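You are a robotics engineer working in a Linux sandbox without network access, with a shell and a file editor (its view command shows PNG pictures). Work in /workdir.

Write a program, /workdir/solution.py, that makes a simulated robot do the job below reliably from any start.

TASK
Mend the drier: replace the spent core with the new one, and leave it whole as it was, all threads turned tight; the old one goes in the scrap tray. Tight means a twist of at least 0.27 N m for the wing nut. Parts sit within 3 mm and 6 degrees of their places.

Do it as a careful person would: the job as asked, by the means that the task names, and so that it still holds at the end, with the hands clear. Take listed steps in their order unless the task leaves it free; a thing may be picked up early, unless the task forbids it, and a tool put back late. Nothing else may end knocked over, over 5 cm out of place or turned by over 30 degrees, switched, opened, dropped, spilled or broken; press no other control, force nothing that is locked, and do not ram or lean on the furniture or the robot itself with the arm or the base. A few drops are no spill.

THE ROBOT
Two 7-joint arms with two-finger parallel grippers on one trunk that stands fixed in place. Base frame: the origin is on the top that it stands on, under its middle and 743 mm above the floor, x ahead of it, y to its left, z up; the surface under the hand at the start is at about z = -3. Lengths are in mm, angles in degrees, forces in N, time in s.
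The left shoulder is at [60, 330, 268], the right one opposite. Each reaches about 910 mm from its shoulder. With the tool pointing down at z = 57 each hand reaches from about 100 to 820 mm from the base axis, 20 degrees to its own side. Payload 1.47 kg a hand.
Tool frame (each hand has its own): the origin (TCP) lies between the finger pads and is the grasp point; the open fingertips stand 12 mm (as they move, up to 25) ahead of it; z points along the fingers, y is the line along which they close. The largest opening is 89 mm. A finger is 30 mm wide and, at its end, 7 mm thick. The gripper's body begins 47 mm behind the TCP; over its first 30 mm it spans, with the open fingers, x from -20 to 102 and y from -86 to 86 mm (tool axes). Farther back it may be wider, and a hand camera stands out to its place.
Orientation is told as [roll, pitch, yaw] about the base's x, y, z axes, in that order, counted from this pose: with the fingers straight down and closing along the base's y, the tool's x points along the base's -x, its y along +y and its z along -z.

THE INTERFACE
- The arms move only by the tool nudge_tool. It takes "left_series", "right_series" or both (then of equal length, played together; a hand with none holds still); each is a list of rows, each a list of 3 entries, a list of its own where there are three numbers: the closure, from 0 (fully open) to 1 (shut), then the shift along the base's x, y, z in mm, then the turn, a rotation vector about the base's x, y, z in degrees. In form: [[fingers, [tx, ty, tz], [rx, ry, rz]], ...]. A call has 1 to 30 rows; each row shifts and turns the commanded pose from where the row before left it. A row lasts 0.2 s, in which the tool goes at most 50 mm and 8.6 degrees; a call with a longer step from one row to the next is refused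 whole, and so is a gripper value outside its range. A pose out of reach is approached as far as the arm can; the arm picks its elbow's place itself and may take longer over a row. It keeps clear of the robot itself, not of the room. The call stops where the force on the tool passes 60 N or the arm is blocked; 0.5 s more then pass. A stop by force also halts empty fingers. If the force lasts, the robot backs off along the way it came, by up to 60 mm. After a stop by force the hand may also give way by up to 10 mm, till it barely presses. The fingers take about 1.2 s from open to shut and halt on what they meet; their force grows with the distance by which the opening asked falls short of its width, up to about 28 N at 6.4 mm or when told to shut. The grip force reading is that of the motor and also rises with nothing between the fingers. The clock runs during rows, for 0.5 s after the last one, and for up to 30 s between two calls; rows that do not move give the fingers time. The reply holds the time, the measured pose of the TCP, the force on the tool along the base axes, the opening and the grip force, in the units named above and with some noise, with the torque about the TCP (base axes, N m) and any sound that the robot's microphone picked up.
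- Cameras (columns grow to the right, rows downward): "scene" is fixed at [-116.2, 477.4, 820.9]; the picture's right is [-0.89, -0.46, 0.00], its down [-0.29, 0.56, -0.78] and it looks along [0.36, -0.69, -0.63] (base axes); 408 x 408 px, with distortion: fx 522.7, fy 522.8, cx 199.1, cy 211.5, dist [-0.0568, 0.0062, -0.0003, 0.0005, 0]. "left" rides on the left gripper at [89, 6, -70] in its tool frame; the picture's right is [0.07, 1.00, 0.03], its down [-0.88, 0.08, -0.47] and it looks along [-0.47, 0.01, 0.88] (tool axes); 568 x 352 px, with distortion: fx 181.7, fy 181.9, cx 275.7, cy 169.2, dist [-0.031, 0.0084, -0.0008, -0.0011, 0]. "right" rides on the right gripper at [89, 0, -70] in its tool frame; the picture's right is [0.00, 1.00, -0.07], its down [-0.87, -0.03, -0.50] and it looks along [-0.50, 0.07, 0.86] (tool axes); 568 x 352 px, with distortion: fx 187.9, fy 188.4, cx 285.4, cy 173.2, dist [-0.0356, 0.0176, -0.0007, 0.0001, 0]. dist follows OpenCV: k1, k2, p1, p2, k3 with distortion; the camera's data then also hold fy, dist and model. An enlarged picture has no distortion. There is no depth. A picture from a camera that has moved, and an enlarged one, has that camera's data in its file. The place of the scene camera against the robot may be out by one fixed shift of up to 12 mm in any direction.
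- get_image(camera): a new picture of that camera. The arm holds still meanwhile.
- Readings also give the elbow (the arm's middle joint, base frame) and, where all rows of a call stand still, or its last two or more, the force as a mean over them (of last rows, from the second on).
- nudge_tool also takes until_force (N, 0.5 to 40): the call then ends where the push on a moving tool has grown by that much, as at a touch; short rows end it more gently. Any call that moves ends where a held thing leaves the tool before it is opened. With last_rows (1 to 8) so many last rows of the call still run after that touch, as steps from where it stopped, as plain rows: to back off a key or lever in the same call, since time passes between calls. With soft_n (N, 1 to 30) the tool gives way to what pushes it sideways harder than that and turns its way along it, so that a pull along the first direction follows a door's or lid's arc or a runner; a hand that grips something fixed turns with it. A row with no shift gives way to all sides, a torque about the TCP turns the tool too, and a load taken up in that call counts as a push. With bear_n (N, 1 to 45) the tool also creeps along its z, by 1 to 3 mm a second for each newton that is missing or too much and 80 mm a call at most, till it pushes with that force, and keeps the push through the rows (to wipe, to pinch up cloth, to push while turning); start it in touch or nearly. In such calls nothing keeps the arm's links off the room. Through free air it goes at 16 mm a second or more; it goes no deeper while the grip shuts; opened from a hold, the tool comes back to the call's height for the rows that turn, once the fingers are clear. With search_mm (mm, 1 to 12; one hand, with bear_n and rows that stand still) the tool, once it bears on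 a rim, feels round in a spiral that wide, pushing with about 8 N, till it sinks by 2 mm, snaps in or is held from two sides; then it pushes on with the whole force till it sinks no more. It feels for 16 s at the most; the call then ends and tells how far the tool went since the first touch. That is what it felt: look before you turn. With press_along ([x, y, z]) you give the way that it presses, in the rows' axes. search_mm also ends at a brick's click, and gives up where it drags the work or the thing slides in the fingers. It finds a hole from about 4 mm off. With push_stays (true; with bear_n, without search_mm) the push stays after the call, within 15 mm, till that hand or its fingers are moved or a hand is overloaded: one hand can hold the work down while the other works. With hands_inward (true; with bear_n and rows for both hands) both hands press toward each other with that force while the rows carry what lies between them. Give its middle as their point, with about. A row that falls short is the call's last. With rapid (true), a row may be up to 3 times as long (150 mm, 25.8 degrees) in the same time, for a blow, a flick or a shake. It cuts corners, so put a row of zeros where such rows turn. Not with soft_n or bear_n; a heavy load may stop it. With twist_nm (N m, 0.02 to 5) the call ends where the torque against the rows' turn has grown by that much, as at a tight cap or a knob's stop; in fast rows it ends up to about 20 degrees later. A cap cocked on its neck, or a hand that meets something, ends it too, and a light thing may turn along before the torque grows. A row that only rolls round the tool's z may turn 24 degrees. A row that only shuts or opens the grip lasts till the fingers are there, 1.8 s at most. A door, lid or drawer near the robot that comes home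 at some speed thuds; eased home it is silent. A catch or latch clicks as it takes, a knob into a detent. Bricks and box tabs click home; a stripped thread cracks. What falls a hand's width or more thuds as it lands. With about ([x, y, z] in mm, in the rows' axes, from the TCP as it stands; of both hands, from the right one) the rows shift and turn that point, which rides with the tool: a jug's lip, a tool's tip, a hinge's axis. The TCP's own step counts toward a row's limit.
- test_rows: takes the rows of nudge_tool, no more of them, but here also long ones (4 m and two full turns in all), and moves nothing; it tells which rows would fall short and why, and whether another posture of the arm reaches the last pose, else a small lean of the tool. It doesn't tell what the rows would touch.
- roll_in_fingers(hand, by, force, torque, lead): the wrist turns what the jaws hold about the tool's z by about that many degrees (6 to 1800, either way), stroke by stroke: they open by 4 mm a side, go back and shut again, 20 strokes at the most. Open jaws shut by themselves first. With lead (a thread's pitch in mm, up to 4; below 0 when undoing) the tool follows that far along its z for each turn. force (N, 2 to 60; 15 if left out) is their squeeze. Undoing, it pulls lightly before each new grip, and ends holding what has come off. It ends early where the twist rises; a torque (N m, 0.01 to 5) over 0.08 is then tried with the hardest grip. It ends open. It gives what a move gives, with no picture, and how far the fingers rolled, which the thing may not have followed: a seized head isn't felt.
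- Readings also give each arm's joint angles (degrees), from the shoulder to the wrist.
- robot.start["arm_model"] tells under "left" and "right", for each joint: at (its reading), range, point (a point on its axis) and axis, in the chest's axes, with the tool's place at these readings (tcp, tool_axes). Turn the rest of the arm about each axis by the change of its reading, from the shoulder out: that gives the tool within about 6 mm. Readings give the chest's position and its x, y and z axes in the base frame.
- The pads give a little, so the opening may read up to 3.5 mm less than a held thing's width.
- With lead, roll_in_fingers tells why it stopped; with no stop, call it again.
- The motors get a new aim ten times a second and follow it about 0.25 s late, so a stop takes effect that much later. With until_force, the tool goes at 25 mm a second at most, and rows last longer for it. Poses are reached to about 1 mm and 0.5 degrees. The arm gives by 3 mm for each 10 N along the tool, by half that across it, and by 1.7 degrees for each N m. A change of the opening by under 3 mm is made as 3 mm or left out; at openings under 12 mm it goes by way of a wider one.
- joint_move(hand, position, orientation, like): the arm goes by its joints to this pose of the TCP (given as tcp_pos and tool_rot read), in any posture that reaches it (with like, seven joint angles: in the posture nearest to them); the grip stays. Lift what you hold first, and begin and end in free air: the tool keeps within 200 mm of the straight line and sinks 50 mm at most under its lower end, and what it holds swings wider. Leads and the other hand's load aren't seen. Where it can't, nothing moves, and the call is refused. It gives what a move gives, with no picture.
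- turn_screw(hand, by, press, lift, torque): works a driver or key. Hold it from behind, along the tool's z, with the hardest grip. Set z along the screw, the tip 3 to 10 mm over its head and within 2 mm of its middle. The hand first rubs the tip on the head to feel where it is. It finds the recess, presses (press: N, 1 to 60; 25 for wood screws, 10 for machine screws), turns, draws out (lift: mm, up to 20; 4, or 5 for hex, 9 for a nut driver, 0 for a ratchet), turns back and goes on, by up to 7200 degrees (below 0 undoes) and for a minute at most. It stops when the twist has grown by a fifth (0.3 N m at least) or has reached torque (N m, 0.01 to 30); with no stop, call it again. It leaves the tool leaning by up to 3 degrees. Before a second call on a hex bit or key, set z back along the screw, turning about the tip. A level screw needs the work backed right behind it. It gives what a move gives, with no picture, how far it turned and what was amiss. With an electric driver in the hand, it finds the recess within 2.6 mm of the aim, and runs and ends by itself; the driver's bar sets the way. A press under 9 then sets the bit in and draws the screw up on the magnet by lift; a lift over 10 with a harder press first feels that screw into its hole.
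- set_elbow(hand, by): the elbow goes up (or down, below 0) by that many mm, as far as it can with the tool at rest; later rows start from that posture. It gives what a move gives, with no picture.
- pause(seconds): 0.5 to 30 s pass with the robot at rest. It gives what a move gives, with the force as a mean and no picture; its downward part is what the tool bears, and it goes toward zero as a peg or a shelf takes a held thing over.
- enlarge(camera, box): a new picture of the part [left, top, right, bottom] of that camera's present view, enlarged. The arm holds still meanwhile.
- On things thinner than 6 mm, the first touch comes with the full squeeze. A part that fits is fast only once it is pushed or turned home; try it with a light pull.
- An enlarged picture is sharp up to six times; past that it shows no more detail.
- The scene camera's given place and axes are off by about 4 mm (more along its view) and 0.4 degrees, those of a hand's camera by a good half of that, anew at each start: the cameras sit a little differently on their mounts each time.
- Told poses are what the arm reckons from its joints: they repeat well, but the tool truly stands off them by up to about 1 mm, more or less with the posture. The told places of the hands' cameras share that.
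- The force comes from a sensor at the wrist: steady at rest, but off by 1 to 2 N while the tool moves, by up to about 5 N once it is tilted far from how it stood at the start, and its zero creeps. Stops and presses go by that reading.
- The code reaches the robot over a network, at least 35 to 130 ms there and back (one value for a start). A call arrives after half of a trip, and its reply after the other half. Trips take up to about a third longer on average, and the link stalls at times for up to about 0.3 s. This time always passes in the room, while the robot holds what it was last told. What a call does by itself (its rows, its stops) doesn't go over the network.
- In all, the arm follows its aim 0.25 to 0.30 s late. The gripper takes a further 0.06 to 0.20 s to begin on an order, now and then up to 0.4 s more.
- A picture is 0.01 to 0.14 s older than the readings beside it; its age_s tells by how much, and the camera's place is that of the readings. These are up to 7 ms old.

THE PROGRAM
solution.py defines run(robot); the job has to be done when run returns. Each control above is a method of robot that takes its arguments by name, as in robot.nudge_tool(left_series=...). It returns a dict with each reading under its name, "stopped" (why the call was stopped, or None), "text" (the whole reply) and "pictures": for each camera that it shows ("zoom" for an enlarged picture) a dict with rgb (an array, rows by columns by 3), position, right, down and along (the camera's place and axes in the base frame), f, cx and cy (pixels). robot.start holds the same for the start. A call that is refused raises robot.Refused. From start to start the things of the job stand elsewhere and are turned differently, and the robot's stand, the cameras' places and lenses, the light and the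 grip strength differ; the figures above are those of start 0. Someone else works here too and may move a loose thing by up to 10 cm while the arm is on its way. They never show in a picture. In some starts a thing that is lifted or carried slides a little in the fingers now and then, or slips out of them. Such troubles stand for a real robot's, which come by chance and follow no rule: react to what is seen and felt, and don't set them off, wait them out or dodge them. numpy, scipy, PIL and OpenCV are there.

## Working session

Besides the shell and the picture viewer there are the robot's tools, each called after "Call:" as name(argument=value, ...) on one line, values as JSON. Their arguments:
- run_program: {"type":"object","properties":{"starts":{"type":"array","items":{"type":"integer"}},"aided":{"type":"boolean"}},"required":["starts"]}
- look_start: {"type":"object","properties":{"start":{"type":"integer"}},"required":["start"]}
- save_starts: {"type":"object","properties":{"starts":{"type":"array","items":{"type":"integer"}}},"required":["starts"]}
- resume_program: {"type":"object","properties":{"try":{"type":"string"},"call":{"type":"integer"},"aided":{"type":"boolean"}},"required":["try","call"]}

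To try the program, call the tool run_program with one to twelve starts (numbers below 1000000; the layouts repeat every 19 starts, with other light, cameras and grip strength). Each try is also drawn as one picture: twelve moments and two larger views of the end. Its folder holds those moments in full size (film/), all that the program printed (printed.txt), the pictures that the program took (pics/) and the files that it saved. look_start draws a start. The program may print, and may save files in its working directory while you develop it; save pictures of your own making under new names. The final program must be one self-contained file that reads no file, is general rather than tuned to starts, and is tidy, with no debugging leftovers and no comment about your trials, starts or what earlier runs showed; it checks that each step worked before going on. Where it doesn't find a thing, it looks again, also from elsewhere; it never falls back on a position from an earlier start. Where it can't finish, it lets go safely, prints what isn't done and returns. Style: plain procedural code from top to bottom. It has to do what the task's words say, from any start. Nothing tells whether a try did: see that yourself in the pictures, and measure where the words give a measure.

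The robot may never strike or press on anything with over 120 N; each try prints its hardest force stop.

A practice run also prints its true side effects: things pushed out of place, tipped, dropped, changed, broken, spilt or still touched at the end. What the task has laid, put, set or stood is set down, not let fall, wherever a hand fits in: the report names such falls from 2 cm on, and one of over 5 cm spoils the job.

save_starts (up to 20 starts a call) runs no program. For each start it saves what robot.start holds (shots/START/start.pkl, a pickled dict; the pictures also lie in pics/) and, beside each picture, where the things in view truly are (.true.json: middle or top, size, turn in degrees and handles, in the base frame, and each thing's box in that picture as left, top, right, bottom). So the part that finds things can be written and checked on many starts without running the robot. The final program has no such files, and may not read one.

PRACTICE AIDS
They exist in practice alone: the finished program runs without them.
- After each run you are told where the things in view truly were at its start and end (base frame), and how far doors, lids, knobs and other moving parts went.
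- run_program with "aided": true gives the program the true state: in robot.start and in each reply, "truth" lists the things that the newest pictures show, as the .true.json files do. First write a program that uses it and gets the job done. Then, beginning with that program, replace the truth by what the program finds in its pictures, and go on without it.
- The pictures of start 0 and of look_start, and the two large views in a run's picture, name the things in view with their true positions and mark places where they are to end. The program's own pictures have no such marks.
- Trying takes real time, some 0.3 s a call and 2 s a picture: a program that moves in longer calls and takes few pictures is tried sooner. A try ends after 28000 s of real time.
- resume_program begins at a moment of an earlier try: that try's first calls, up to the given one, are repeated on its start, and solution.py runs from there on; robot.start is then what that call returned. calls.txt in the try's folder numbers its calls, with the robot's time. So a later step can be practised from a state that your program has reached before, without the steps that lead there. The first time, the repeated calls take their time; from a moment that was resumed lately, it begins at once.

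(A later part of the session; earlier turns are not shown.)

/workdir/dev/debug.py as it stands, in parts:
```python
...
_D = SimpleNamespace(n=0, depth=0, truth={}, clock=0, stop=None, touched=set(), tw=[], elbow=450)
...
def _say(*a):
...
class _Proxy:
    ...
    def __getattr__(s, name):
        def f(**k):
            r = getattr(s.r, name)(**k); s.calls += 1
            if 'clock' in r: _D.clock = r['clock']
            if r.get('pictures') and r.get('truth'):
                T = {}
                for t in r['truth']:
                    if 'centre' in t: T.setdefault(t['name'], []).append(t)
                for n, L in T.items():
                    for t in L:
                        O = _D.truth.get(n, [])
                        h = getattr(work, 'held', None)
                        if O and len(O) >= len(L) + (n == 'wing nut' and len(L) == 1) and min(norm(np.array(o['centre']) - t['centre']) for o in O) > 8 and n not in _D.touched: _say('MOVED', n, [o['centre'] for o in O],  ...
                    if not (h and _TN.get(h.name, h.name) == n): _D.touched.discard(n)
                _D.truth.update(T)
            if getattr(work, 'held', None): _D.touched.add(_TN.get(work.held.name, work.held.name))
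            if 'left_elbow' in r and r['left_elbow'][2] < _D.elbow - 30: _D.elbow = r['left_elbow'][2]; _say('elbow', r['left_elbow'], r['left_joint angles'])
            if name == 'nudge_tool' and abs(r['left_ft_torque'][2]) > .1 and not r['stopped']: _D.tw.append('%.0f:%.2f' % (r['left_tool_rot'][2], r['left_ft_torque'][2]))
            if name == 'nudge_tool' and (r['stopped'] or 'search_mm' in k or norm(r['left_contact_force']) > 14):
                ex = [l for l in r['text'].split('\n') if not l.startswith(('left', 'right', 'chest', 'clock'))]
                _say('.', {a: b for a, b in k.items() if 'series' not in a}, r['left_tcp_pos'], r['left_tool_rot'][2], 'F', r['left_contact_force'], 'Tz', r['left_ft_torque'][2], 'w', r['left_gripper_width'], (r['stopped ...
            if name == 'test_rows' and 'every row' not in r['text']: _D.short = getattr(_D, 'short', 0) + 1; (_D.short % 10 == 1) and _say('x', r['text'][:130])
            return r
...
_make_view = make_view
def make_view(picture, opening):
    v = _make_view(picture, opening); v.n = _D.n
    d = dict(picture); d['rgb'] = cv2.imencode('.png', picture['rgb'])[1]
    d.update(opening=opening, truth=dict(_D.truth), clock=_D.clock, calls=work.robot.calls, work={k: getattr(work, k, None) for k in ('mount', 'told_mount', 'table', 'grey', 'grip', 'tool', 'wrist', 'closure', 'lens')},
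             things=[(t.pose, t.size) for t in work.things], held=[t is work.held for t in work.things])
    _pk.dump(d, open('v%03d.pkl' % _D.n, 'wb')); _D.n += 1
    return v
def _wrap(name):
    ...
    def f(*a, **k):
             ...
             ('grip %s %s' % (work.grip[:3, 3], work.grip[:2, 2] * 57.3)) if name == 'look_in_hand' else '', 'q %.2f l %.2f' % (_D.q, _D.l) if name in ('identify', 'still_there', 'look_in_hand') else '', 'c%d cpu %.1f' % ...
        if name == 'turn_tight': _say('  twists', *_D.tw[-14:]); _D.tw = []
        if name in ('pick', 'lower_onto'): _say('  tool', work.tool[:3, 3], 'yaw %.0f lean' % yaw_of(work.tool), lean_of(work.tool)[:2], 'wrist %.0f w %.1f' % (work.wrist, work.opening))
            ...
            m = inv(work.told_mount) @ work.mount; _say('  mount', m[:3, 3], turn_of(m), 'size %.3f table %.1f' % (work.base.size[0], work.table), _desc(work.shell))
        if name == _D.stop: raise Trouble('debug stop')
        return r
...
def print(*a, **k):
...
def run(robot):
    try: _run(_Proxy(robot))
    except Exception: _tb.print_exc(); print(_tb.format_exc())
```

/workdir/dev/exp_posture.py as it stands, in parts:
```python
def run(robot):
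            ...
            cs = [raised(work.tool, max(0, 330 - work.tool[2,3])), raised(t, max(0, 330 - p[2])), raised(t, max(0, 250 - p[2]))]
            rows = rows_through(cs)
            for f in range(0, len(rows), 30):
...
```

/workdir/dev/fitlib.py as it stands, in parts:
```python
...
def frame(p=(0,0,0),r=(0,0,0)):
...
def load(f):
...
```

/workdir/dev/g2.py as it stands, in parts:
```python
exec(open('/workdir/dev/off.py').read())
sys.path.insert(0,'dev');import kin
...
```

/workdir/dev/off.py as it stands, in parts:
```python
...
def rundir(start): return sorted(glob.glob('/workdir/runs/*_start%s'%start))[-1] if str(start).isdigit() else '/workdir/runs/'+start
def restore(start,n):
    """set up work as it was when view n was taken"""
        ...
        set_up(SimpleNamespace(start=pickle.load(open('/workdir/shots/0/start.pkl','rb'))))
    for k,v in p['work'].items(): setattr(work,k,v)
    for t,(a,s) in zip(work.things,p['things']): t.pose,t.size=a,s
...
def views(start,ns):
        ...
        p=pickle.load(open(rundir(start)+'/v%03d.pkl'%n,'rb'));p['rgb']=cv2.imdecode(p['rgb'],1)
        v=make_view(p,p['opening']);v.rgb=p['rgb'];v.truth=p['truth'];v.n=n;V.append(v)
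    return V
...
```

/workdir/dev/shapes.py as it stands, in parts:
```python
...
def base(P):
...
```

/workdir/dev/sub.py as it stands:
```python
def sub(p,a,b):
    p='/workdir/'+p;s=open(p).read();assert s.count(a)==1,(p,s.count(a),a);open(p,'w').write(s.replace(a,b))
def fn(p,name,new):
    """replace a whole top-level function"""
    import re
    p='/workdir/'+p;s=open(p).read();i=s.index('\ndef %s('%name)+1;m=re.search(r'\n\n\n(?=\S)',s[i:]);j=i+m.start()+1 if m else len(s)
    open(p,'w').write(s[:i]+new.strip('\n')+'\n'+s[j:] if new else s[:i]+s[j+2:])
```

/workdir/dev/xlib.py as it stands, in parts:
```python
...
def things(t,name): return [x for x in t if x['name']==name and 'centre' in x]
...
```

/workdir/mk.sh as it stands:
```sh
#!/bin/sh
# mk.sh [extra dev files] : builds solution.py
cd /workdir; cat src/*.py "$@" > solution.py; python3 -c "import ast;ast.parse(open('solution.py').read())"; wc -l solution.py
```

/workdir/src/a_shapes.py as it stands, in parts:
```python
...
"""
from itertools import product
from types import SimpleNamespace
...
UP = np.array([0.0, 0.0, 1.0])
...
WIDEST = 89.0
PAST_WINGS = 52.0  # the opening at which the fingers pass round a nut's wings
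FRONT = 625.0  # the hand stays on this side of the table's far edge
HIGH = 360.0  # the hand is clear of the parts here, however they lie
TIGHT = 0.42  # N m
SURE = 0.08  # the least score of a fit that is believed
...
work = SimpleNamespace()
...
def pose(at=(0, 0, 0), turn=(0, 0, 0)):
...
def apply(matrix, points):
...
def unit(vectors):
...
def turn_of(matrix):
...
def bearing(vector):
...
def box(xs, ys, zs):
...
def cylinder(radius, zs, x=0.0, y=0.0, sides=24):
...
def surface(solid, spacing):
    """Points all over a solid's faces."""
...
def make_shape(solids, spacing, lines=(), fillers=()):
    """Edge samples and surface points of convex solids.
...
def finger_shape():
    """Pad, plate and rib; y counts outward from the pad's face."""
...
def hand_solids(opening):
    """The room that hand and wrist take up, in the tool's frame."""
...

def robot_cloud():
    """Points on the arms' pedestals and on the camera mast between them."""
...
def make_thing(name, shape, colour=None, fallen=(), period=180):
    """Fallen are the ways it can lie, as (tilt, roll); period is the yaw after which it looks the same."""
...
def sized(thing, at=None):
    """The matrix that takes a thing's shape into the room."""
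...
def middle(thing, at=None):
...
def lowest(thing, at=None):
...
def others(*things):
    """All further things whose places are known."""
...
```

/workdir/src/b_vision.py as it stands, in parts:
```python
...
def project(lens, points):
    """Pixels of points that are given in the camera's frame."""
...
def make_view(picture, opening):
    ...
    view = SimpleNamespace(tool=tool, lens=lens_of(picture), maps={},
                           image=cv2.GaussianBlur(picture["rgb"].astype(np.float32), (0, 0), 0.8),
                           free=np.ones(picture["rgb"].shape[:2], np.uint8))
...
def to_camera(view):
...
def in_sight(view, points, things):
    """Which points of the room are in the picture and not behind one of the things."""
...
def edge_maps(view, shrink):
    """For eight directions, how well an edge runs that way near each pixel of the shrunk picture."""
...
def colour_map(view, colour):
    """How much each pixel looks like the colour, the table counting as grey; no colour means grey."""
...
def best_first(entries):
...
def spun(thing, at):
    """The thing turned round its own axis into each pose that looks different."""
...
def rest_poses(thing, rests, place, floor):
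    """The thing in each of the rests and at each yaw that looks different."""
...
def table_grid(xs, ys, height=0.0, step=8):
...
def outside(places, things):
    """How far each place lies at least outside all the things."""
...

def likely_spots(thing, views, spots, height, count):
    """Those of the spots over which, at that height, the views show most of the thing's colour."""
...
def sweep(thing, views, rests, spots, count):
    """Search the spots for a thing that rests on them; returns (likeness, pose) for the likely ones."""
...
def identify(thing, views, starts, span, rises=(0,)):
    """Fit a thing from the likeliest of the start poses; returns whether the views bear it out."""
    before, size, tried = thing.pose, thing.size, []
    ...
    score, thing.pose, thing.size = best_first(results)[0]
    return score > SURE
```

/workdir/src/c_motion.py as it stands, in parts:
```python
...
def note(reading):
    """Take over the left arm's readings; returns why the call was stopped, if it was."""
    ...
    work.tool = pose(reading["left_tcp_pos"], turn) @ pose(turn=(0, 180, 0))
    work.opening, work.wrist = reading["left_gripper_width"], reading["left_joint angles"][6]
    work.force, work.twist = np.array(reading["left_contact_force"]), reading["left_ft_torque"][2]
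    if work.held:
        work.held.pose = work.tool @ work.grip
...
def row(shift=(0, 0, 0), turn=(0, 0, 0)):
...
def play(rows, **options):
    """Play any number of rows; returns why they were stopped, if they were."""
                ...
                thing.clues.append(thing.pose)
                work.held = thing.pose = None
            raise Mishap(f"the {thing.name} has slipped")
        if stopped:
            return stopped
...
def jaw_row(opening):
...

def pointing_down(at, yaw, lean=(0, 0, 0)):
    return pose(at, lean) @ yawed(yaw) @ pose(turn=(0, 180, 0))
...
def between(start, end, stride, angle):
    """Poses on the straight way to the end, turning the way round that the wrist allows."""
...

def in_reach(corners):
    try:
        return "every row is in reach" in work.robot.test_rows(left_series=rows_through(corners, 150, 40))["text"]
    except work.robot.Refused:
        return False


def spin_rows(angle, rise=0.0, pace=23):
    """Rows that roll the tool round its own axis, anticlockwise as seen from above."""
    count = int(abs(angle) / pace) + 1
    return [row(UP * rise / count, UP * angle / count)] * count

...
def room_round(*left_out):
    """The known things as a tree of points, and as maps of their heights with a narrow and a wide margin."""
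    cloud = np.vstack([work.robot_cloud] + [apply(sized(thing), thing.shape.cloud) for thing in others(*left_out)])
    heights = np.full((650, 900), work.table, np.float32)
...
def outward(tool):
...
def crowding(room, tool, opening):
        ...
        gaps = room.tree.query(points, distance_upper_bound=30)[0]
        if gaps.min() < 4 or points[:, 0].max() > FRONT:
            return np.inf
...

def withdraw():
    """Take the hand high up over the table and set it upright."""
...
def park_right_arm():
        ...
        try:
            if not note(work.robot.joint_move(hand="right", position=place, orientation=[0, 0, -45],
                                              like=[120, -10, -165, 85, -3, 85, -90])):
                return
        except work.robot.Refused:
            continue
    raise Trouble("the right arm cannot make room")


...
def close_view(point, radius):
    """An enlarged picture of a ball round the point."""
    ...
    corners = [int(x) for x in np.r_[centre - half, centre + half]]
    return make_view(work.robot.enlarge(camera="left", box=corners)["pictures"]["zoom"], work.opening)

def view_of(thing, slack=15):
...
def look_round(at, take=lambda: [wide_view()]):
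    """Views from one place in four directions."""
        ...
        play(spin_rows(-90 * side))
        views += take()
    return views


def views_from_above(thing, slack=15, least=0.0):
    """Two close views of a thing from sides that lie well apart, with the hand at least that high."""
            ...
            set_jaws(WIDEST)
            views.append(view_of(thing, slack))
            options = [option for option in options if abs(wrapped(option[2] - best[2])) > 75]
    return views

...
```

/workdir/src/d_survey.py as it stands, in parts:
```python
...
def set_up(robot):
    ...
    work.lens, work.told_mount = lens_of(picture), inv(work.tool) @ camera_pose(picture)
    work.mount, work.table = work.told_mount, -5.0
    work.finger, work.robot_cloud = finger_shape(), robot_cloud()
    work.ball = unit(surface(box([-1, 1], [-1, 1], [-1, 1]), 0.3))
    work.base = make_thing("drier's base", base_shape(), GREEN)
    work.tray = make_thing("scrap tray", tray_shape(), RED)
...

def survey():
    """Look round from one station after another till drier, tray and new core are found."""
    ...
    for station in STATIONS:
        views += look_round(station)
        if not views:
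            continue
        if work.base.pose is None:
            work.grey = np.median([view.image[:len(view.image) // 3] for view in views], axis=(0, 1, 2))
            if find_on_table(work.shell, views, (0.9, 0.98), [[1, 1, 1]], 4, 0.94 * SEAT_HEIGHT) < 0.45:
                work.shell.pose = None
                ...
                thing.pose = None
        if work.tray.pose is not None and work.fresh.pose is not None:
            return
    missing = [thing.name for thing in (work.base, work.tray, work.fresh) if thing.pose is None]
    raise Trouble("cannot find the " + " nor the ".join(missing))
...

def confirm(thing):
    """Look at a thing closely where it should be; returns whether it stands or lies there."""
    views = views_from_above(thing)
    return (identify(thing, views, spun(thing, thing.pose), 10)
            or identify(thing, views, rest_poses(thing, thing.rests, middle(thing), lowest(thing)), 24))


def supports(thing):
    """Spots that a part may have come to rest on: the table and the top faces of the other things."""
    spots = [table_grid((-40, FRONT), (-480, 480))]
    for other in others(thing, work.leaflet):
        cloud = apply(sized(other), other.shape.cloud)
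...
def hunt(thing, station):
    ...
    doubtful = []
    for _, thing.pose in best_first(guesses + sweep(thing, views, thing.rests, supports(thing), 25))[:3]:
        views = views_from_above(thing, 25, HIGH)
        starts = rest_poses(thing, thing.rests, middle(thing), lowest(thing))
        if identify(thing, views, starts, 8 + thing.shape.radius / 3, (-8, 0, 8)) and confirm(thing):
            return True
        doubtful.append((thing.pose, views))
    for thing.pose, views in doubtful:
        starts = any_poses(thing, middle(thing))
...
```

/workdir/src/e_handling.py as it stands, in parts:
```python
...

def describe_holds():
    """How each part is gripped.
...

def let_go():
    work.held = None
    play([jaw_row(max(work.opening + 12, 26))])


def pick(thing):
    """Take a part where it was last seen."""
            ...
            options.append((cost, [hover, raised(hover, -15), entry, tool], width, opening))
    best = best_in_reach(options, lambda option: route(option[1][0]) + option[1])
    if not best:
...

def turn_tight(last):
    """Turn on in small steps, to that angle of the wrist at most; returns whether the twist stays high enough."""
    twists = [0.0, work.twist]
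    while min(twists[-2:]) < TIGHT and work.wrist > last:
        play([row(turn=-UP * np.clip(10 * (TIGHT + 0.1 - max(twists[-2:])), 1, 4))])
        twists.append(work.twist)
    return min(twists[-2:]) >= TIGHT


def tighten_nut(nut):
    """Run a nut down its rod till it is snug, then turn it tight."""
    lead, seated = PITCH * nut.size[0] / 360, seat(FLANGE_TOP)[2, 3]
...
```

View /tmp/a.png

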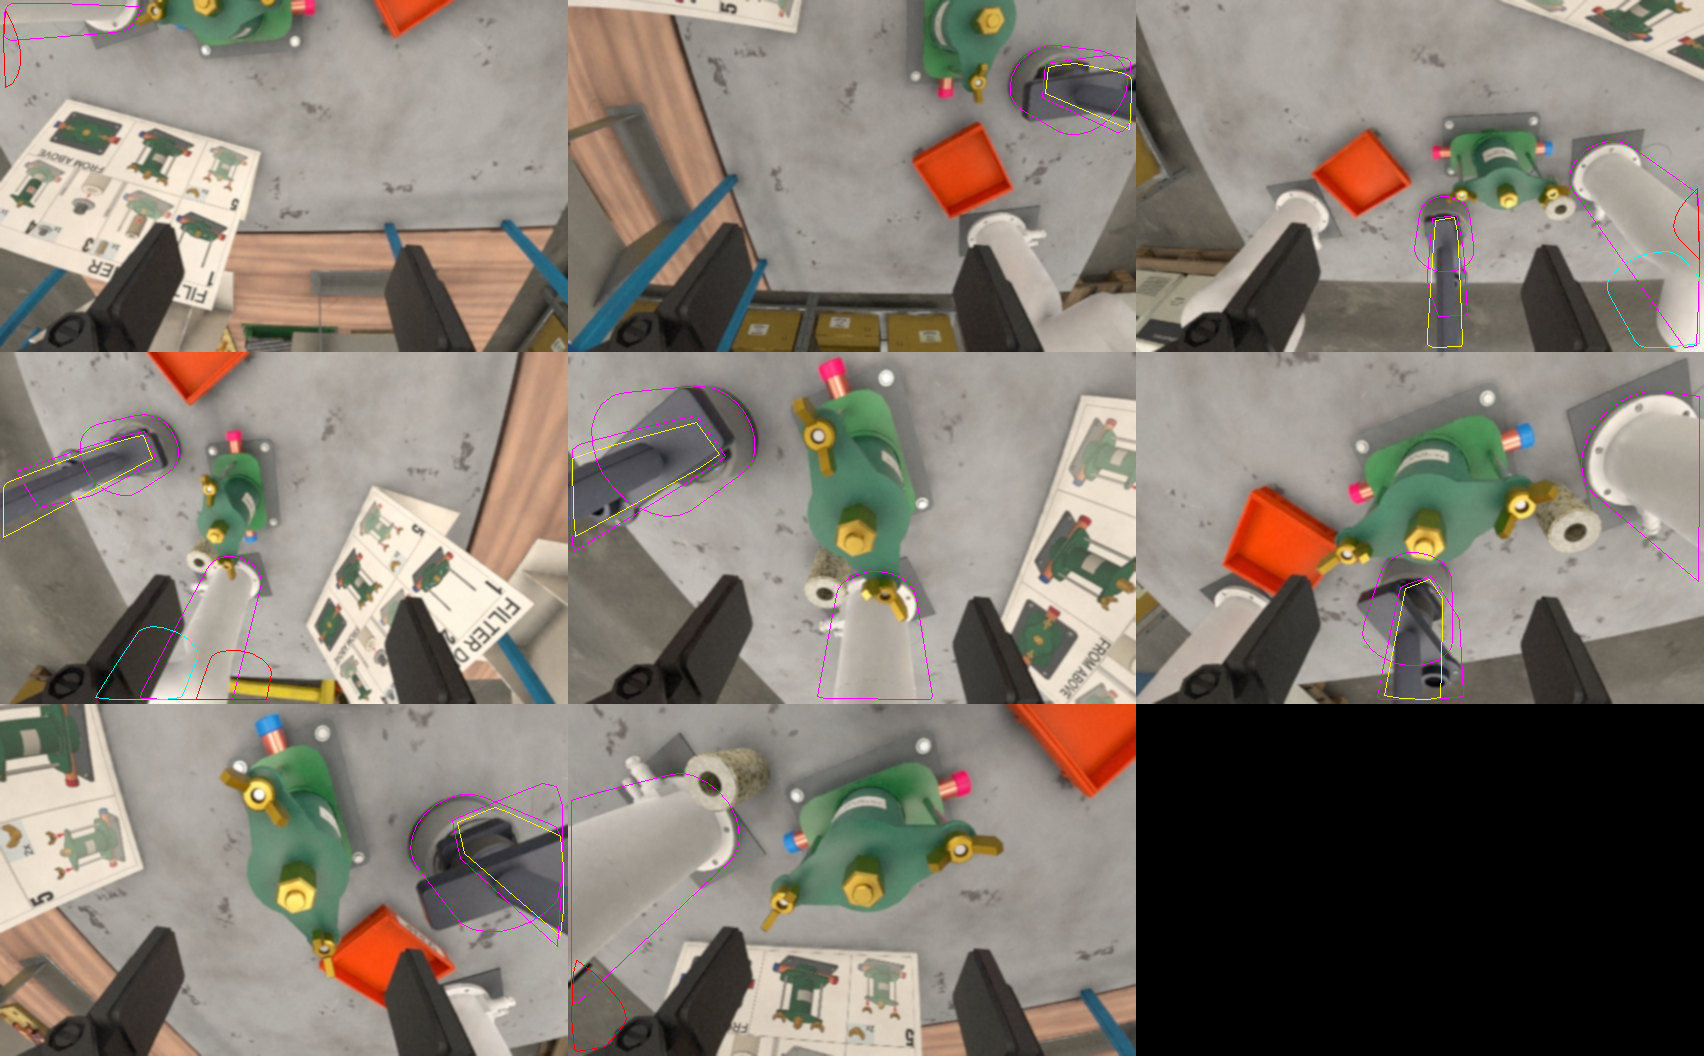

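```bash
cd /workdir && cp -r src old/src_v2 && cat > /tmp/p1.py <<'EOF'
exec(open('/workdir/dev/sub.py').read())
A,B,C,D,E=['src/%s.py'%n for n in 'a_shapes b_vision c_motion d_survey e_handling'.split()]
sub(A,'FRONT = 625.0  # the hand stays on this side of the table\'s far edge\n','')
fn(A,'robot_cloud','''
def trunk_shape():
    """The arms' pedestals, the parked right shoulder and the foot of the camera mast, in the base frame."""
    solids = [cylinder(56, (0, 105), -5), box([-110, 28], [-31, 31], [105, 138]), box([-62, -15], [-22, 22], [138, 330]),
              cylinder(52, (225, 330), 10, -305)]
    for y in (-330, 330):
        solids += [cylinder(66, (8, 330), 60, y), box([-25, 145], [y - 85, y + 85], [0, 8])]
    return make_shape(solids, 3.2)
''')
sub(B,'def make_view(picture, opening):','def make_view(picture, opening, gain=1):')
sub(B,'picture["rgb"].astype(np.float32), (0, 0), 0.8)','np.float32(gain * picture["rgb"]), (0, 0), 0.8)')
fn(B,'likely_spots','''
def votes_at(places, views, maps, things):
    """The mean of the views' maps at each place that the things leave in sight."""
    votes, seen = 0, 0.5
    for view, values in zip(views, maps):
        pixels = project(view.lens, apply(to_camera(view), places))
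        column, line = np.clip(pixels, 0, view.lens.size - 1).astype(int).T
        sight = in_sight(view, places, things) & (view.free[line, column] > 0)
        votes, seen = votes + sight * values[line, column], seen + sight
    return votes / seen


def likely_spots(thing, views, spots, height, count):
    """Those of the spots over which, at that height, the views show most of the thing's colour."""
    spots, maps = spots[outside(spots + height * UP, others(thing)) > min(0.4 * height, 15)], []
    for view in views:
        like = colour_map(view, thing.colour)
        if thing.colour is None:
            like = like * edge_maps(view, 1).max(0)
        blur = 0.25 * thing.shape.radius * view.lens.focal[0] / (view.tool[2, 3] + 70 - work.table - height)
        maps.append(np.sqrt(cv2.GaussianBlur(like * view.free, (0, 0), blur)))
    votes, chosen = votes_at(spots + height * UP, views, maps, others(thing)), []
    while len(chosen) < count and votes.max() > 0.1:
        chosen.append(spots[votes.argmax()])
        votes[norm(spots - chosen[-1], axis=1) < 15 + 0.4 * thing.shape.radius] = 0
    return chosen
''')
sub(B,'returns whether the views bear it out."""','returns how well the views bear it out, or zero."""')
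sub(B,'    return score > SURE','    return score if score > SURE else 0.0')

sub(C,'''    work.opening, work.wrist = reading["left_gripper_width"], reading["left_joint angles"][6]
    work.force, work.twist = np.array(reading["left_contact_force"]), reading["left_ft_torque"][2]
''','''    work.opening, work.wrist = reading["left_gripper_width"], reading["left_joint angles"][6]
    work.twist, work.reading = reading["left_ft_torque"][2], reading
''')
sub(C,'''                work.held = thing.pose = None
''','''                thing.pose = None
                let_go()
''')
fn(E,'let_go','')
sub(C,'def pointing_down(','''def let_go():
    work.held = None
    play([jaw_row(max(work.opening + 12, 26))])


def pointing_down(''')
fn(C,'rows_through','''
def steps_through(corners, stride, angle):
    steps = [work.tool]
    for corner in corners:
        if not np.allclose(corner, steps[-1], atol=1e-6):
            steps += between(steps[-1], corner, stride, angle)
    return steps


def rows_through(corners, stride=40, angle=8):
    steps = steps_through(corners, stride, angle)
    return [row((step - last)[:3, 3], turn_of(step @ inv(last))) for last, step in zip(steps, steps[1:])] or [row()]


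def past_edge(points):
    """How far the points lie beyond the table's far edge, where other furniture begins."""
    return points[:, :2] @ work.edge[:2] - work.edge[2]
''')
fn(C,'in_reach','''
def in_reach(corners):
    """Whether the arm can follow the corners with the hand over its own table."""
    hand = np.vstack(hand_solids(WIDEST))
    if max(past_edge(apply(step, hand)).max() for step in steps_through(corners, 40, 15)[1:] + corners) > -12:
        return False
    try:
        return "every row is in reach" in work.robot.test_rows(left_series=rows_through(corners, 150, 40))["text"]
    except work.robot.Refused:
        return False
''')
sub(C,'np.vstack([work.robot_cloud] + [apply(sized(thing), thing.shape.cloud) for thing in others(*left_out)])','np.vstack([apply(sized(thing), thing.shape.cloud) for thing in others(*left_out)])')
sub(C,'points[:, 0].max() > FRONT','past_edge(points).max() > -18')
sub(C,'def withdraw():','''def straighten_arm():
    """In free air, take out the sideways lean that the elbow gathers over many moves."""
    joints = work.reading["left_joint angles"]
    if abs(joints[2]) > 20 and abs(work.wrist) < 142:
        upright = [-float(bearing(outward(work.tool))), joints[1], 0, joints[3], 0, joints[5], joints[6]]
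        with suppress(work.robot.Refused):
            note(work.robot.joint_move(hand="left", position=work.reading["left_tcp_pos"],
                                       orientation=work.reading["left_tool_rot"], like=upright))


def withdraw():''')
sub(A,'from itertools','from contextlib import suppress\nfrom itertools')
sub(C,'''        try:
            if not note(work.robot.joint_move(hand="right", position=place, orientation=[0, 0, -45],
                                              like=[120, -10, -165, 85, -3, 85, -90])):
                return
        except work.robot.Refused:
            continue
''','''        with suppress(work.robot.Refused):
            if not note(work.robot.joint_move(hand="right", position=place, orientation=[0, 0, -45],
                                              like=[120, -10, -165, 85, -3, 85, -90])):
                return
''')
sub(C,'["pictures"]["zoom"], work.opening)','["pictures"]["zoom"], work.opening, work.gain)')
sub(C,'''        views += take()
    return views
''','''        views += take()
    straighten_arm()
    return views
''')
sub(C,'''            views.append(view_of(thing, slack))
''','''            views.append(view_of(thing, slack))
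            straighten_arm()
''')

sub(D,'''    work.mount, work.table = work.told_mount, -5.0
    work.finger, work.robot_cloud = finger_shape(), robot_cloud()
    work.ball = unit(surface(box([-1, 1], [-1, 1], [-1, 1]), 0.3))
''','''    work.mount, work.gain, work.table, work.edge = work.told_mount, 1, -5.0, np.array([1, 0, 560])
    work.finger, work.ball = finger_shape(), unit(surface(box([-1, 1], [-1, 1], [-1, 1]), 0.3))
''')
sub(D,'    describe_holds()','''    work.trunk = make_thing("robot", trunk_shape())
    work.trunk.pose = pose()
    describe_holds()''')
sub(D,'def survey():','''def measure_colours(views):
    """Take the table under the hand as grey, and match the cast of enlarged pictures to that of the last view."""
    work.grey = np.median([view.image[:len(view.image) // 3] for view in views], axis=(0, 1, 2))
    enlarged = close_view(work.tool[:3, 3], np.inf)
    work.gain *= np.median(views[-1].image, axis=(0, 1)) / np.median(enlarged.image, axis=(0, 1))


def measure_far_edge(views):
    """Find the line ahead of the robot at which the table's grey ends."""
    places, lines = table_grid((400, 900), (-300, 500), step=10), []
    grey = votes_at(places, views, [colour_map(view, None) - 0.6 for view in views], others())
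    for angle, offset in product(np.radians(range(-12, 13)), range(500, 860, 5)):
        line = np.array([np.cos(angle), np.sin(angle), offset])
        lines.append((grey[places[:, :2] @ line[:2] < offset].sum(), line))
    work.edge = best_first(lines)[0][1]


def survey():''')
sub(D,'''        views += look_round(station)
        if not views:
            continue
        if work.base.pose is None:
            work.grey = np.median([view.image[:len(view.image) // 3] for view in views], axis=(0, 1, 2))
''','''        more = look_round(station)
        if not more:
            continue
        if not views:
            measure_colours(more)
        views += more
        if work.base.pose is None:
''')
sub(D,'''work.fresh.pose is not None:
            return
''','''work.fresh.pose is not None:
            return measure_far_edge(views)
''')
fn(D,'confirm','''
def confirm(thing):
    """Look at a thing closely where it should be; returns whether it stands or lies there."""
    views, expected = views_from_above(thing), spun(thing, thing.pose)
    fallen = rest_poses(thing, thing.rests, middle(thing), lowest(thing))
    return identify(thing, views, expected, 10) > 2 * SURE or identify(thing, views, expected + fallen, 24) > 0
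''')
sub(D,'''    spots = [table_grid((-40, FRONT), (-480, 480))]
    for other in others(thing, work.leaflet):''','''    table = table_grid((-40, 850), (-480, 480))
    spots = [table[past_edge(table) < -35]]
    for other in others(thing, work.leaflet, work.trunk):''')
sub(D,'''    for _, thing.pose in best_first(guesses + sweep(thing, views, thing.rests, supports(thing), 25))[:3]:
        views = views_from_above(thing, 25, HIGH)
        starts = rest_poses(thing, thing.rests, middle(thing), lowest(thing))
        if identify(thing, views, starts, 8 + thing.shape.radius / 3, (-8, 0, 8)) and confirm(thing):
            return True
        doubtful.append((thing.pose, views))
''','''    for _, thing.pose in best_first(guesses + sweep(thing, views, thing.rests, supports(thing), 25))[:8]:
        views = views_from_above(thing, 25, HIGH) if len(doubtful) < 3 else []
        if views:
            doubtful.append((thing.pose, views))
            starts = rest_poses(thing, thing.rests, middle(thing), lowest(thing))
            if identify(thing, views, starts, 8 + thing.shape.radius / 3, (-8, 0, 8)) and confirm(thing):
                return True
''')
fn(E,'turn_tight','''
def turn_tight(last):
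    """Turn on in small steps, to that angle of the wrist at most; returns whether the twist stays high enough."""
    twists = [0.0, work.twist]
    while min(twists[-2:]) < TIGHT and twists[-1] < TIGHT + 0.12:
        if work.wrist <= last:
            return False
        play([row(turn=-UP * np.clip(9 * (TIGHT + 0.1 - max(twists[-2:])), 1, 3))])
        twists.append(work.twist)
    return True
''')
sub('dev/debug.py','''def make_view(picture, opening):
    v = _make_view(picture, opening); v.n = _D.n''','''def make_view(picture, opening, gain=1):
    v = _make_view(picture, opening, gain); v.n = _D.n''')
sub('dev/debug.py',"d.update(opening=opening,","d.update(opening=opening, gain=gain,")
sub('dev/debug.py',"'closure', 'lens')","'closure', 'lens', 'edge', 'gain')")
sub('dev/debug.py',"        if name == _D.stop:","        if name == 'survey': _say('  edge', bearing(work.edge), work.edge[2], 'gain', 100 * work.gain, 'grey', work.grey)\n        if name == _D.stop:")
sub('dev/debug.py',"            if name == 'nudge_tool' and abs(","            if name == 'joint_move' and k['hand'] == 'left': _say('straight', work.reading['left_joint angles'], r['left_joint angles'], r['stopped'] or '')\n            if name == 'nudge_tool' and abs(")
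sub('dev/off.py',"v=make_view(p,p['opening'])","v=make_view(p,p['opening'],p.get('gain',1))")
sub('dev/off.py',"for k,v in p['work'].items(): setattr(work,k,v)","for k,v in p['work'].items(): setattr(work,k,v)")
EOF
python3 /tmp/p1.py && cat > dev/g3.py <<'EOF'
exec(open('/workdir/dev/off.py').read())
restore('015_start200',3)
ims=[]
for s in range(190,209):
    d=os.path.basename(sorted(glob.glob('/workdir/runs/01[2345]_start%d'%s))[-1])
    p=pickle.load(open(rundir(d)+'/v003.pkl','rb'))
    work.mount=work.told_mount=p['work']['told_mount']
    V=views(d,range(4))
    for t in work.things[:-1]: t.pose=None
    T=V[-1].truth
    if 'leaflet' in T:
        l=T['leaflet'][0];work.leaflet.pose=pose((*l['centre'][:2],-5),UP*l['yaw']);work.leaflet.size=np.ones(3)
    work.table=-5
    work.grey=np.median([view.image[:len(view.image) // 3] for view in V], axis=(0, 1, 2))
    t0=time.time();measure_far_edge(V)
    sh=T['drier shell'][0]
    print(s-190,round(bearing(work.edge)),work.edge[2],'drier yaw',sh['yaw']+90,'dist',-past_edge(np.array([sh['centre']])),round(time.time()-t0,2))
EOF
python3 dev/g3.py
```

```text
0 12 735.0 drier yaw 3.0 dist [490.4] 0.08
1 6 610.0 drier yaw 6.0 dist [451.8] 0.08
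2 -6 715.0 drier yaw -7.0 dist [447.5] 0.09
3 6 790.0 drier yaw 7.0 dist [453.3] 0.08
4 4 770.0 drier yaw 4.0 dist [439.5] 0.08
5 12 760.0 drier yaw 4.0 dist [495.6] 0.08
6 -1 775.0 drier yaw -6.0 dist [469.] 0.07
7 1 730.0 drier yaw 0.0 dist [456.6] 0.05
8 -6 750.0 drier yaw -7.0 dist [442.6] 0.05
9 0 695.0 drier yaw 1.0 dist [450.] 0.06
10 -6 615.0 drier yaw -7.0 dist [452.2] 0.06
11 -3 700.0 drier yaw -3.0 dist [450.4] 0.06
12 5 780.0 drier yaw 4.0 dist [455.5] 0.08
13 -4 735.0 drier yaw -4.0 dist [451.9] 0.08
14 -1 715.0 drier yaw -2.0 dist [459.3] 0.08
15 5 775.0 drier yaw 5.0 dist [452.3] 0.09
16 0 725.0 drier yaw -1.0 dist [450.] 0.09
17 5 650.0 drier yaw 5.0 dist [445.1] 0.09
18 -5 755.0 drier yaw -4.0 dist [440.3] 0.08
```

```bash
cd /workdir && python3 - <<'EOF'
exec(open('/workdir/dev/sub.py').read())
sub('dev/debug.py',"    except Exception: _tb.print_exc(); print(_tb.format_exc())","    except Exception: _tb.print_exc(); print(_tb.format_exc())\n    _say('END real %.0f cpu %.0f pictures %d' % (_tm.time() - _T0, _tm.process_time(), _D.n))\n_T0 = _tm.time()")
EOF
./mk.sh dev/debug.py
```

```text
1709 solution.py
```

Call:
run_program(starts=[200,191,203,195], aided=true)

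```text
start 200: the program ran to its end; ended at 1828 s after 1341 calls; force stops 0; side effects: none; picture: runs/017_start200/film.png
truly, at the start (base frame, mm): new core middle [46.0, -218.0, 39.0], turned -98.0 degrees; drier shell middle [152.0, -111.0, 110.0], turned -97.0 degrees; wing nut middle [159.0, -52.0, 166.0], turned -97.0 degrees; wing nut middle [144.0, -171.0, 168.0], turned 113.0 degrees; leaflet middle [380.0, -367.0, 124.0], turned -117.0 degrees
truly, at the end (base frame, mm): new core middle [46.0, -218.0, 39.0], turned -98.0 degrees; spring plate middle [295.0, -65.0, 14.0], turned -79.0 degrees; drier shell middle [416.0, -5.0, 68.0], turned -80.0 degrees; wing nut middle [295.0, -140.0, 10.0], turned -160.0 degrees; spent core middle [265.0, -229.0, 39.0], turned -119.0 degrees; leaflet middle [380.0, -367.0, 124.0], turned -117.0 degrees
Mishap: the new core has been moved.
Mishap: there is no room to set down the spent core.
Mishap: there is no room to set down the spent core.
Mishap: there is no room to set down the spent core.
Mishap: there is no room to set down the spent core.
Mishap: there is no room to set down the spent core.
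Mishap: there is no room to set down the spent core.
Mishap: there is no room to set down the spent core.
Mishap: there is no room to set down the spent core.
Mishap: there is no room to set down the spent core.
Mishap: there is no room to set down the spent core.
Mishap: there is no room to set down the spent core.
Mishap: there is no room to set down the spent core.
Mishap: there is no room to set down the spent core.
Mishap: there is no room to set down the spent core.
Stopped: the job does not get on. Not done: put the spent core in the scrap tray; put the new core in its place; put the spring plate in its place; put the shell in its place; put a wing nut on; tighten a wing nut; put a wing nut on; tighten a wing nut.

start 191: the program ran to its end; ended at 1049 s after 656 calls; force stops 0; side effects: none; picture: runs/017_start191/film.png
truly, at the start (base frame, mm): new core middle [63.0, -168.0, 39.0], turned -174.0 degrees; drier shell middle [167.0, -75.0, 110.0], turned -84.0 degrees; wing nut middle [161.0, -15.0, 167.0], turned -84.0 degrees; wing nut middle [173.0, -135.0, 167.0], turned -84.0 degrees; scrap tray top [312.0, 83.0, 1.0], turned -92.0 degrees; leaflet middle [433.0, -306.0, 126.0], turned -80.0 degrees; scrap tray middle [312.0, 83.0, 15.0], turned -92.0 degrees
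truly, at the end (base frame, mm): drier shell middle [168.0, -75.0, 110.0], turned -84.0 degrees; wing nut middle [161.0, -15.0, 167.0], turned 7.0 degrees; wing nut middle [173.0, -135.0, 167.0], turned 174.0 degrees; spent core middle [312.0, 81.0, 43.0], turned -74.0 degrees; scrap tray top [312.0, 83.0, 1.0], turned -92.0 degrees; leaflet middle [433.0, -306.0, 126.0], turned -80.0 degrees
The drier is mended.

start 203: the program ran to its end; ended at 1044 s after 707 calls; force stops 0; side effects: none; picture: runs/017_start203/film.png
truly, at the start (base frame, mm): new core middle [147.0, -220.0, 32.0], turned -79.0 degrees; drier shell middle [282.0, -25.0, 100.0], turned -94.0 degrees; wing nut middle [285.0, 32.0, 154.0], turned -94.0 degrees; wing nut middle [278.0, -83.0, 154.0], turned -94.0 degrees; scrap tray top [444.0, 176.0, -3.0], turned -100.0 degrees; scrap tray middle [444.0, 176.0, 9.0], turned -100.0 degrees; leaflet middle [502.0, -418.0, 131.0], turned -106.0 degrees
truly, at the end (base frame, mm): drier shell middle [282.0, -25.0, 100.0], turned -94.0 degrees; wing nut middle [285.0, 32.0, 154.0], turned 50.0 degrees; wing nut middle [278.0, -83.0, 154.0], turned 127.0 degrees; spent core middle [444.0, 175.0, 36.0], turned -89.0 degrees; scrap tray top [444.0, 176.0, -3.0], turned -100.0 degrees
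The drier is mended.

start 195: the program ran to its end; ended at 1020 s after 694 calls; force stops 0; side effects: none; picture: runs/017_start195/film.png
truly, at the start (base frame, mm): new core middle [121.0, -25.0, 34.0], turned 81.0 degrees; drier shell middle [278.0, -36.0, 106.0], turned -86.0 degrees; wing nut middle [274.0, 25.0, 166.0], turned -102.0 degrees; wing nut middle [282.0, -98.0, 166.0], turned 42.0 degrees; scrap tray top [304.0, 218.0, -5.0], turned -71.0 degrees; leaflet middle [534.0, -202.0, 126.0], turned -76.0 degrees
truly, at the end (base frame, mm): drier shell middle [278.0, -36.0, 106.0], turned -87.0 degrees; wing nut middle [274.0, 25.0, 164.0], turned -37.0 degrees; wing nut middle [282.0, -98.0, 164.0], turned -56.0 degrees; spent core middle [305.0, 219.0, 38.0], turned -75.0 degrees; scrap tray top [304.0, 218.0, -5.0], turned -71.0 degrees; leaflet middle [534.0, -202.0, 126.0], turned -76.0 degrees
The drier is mended.
```

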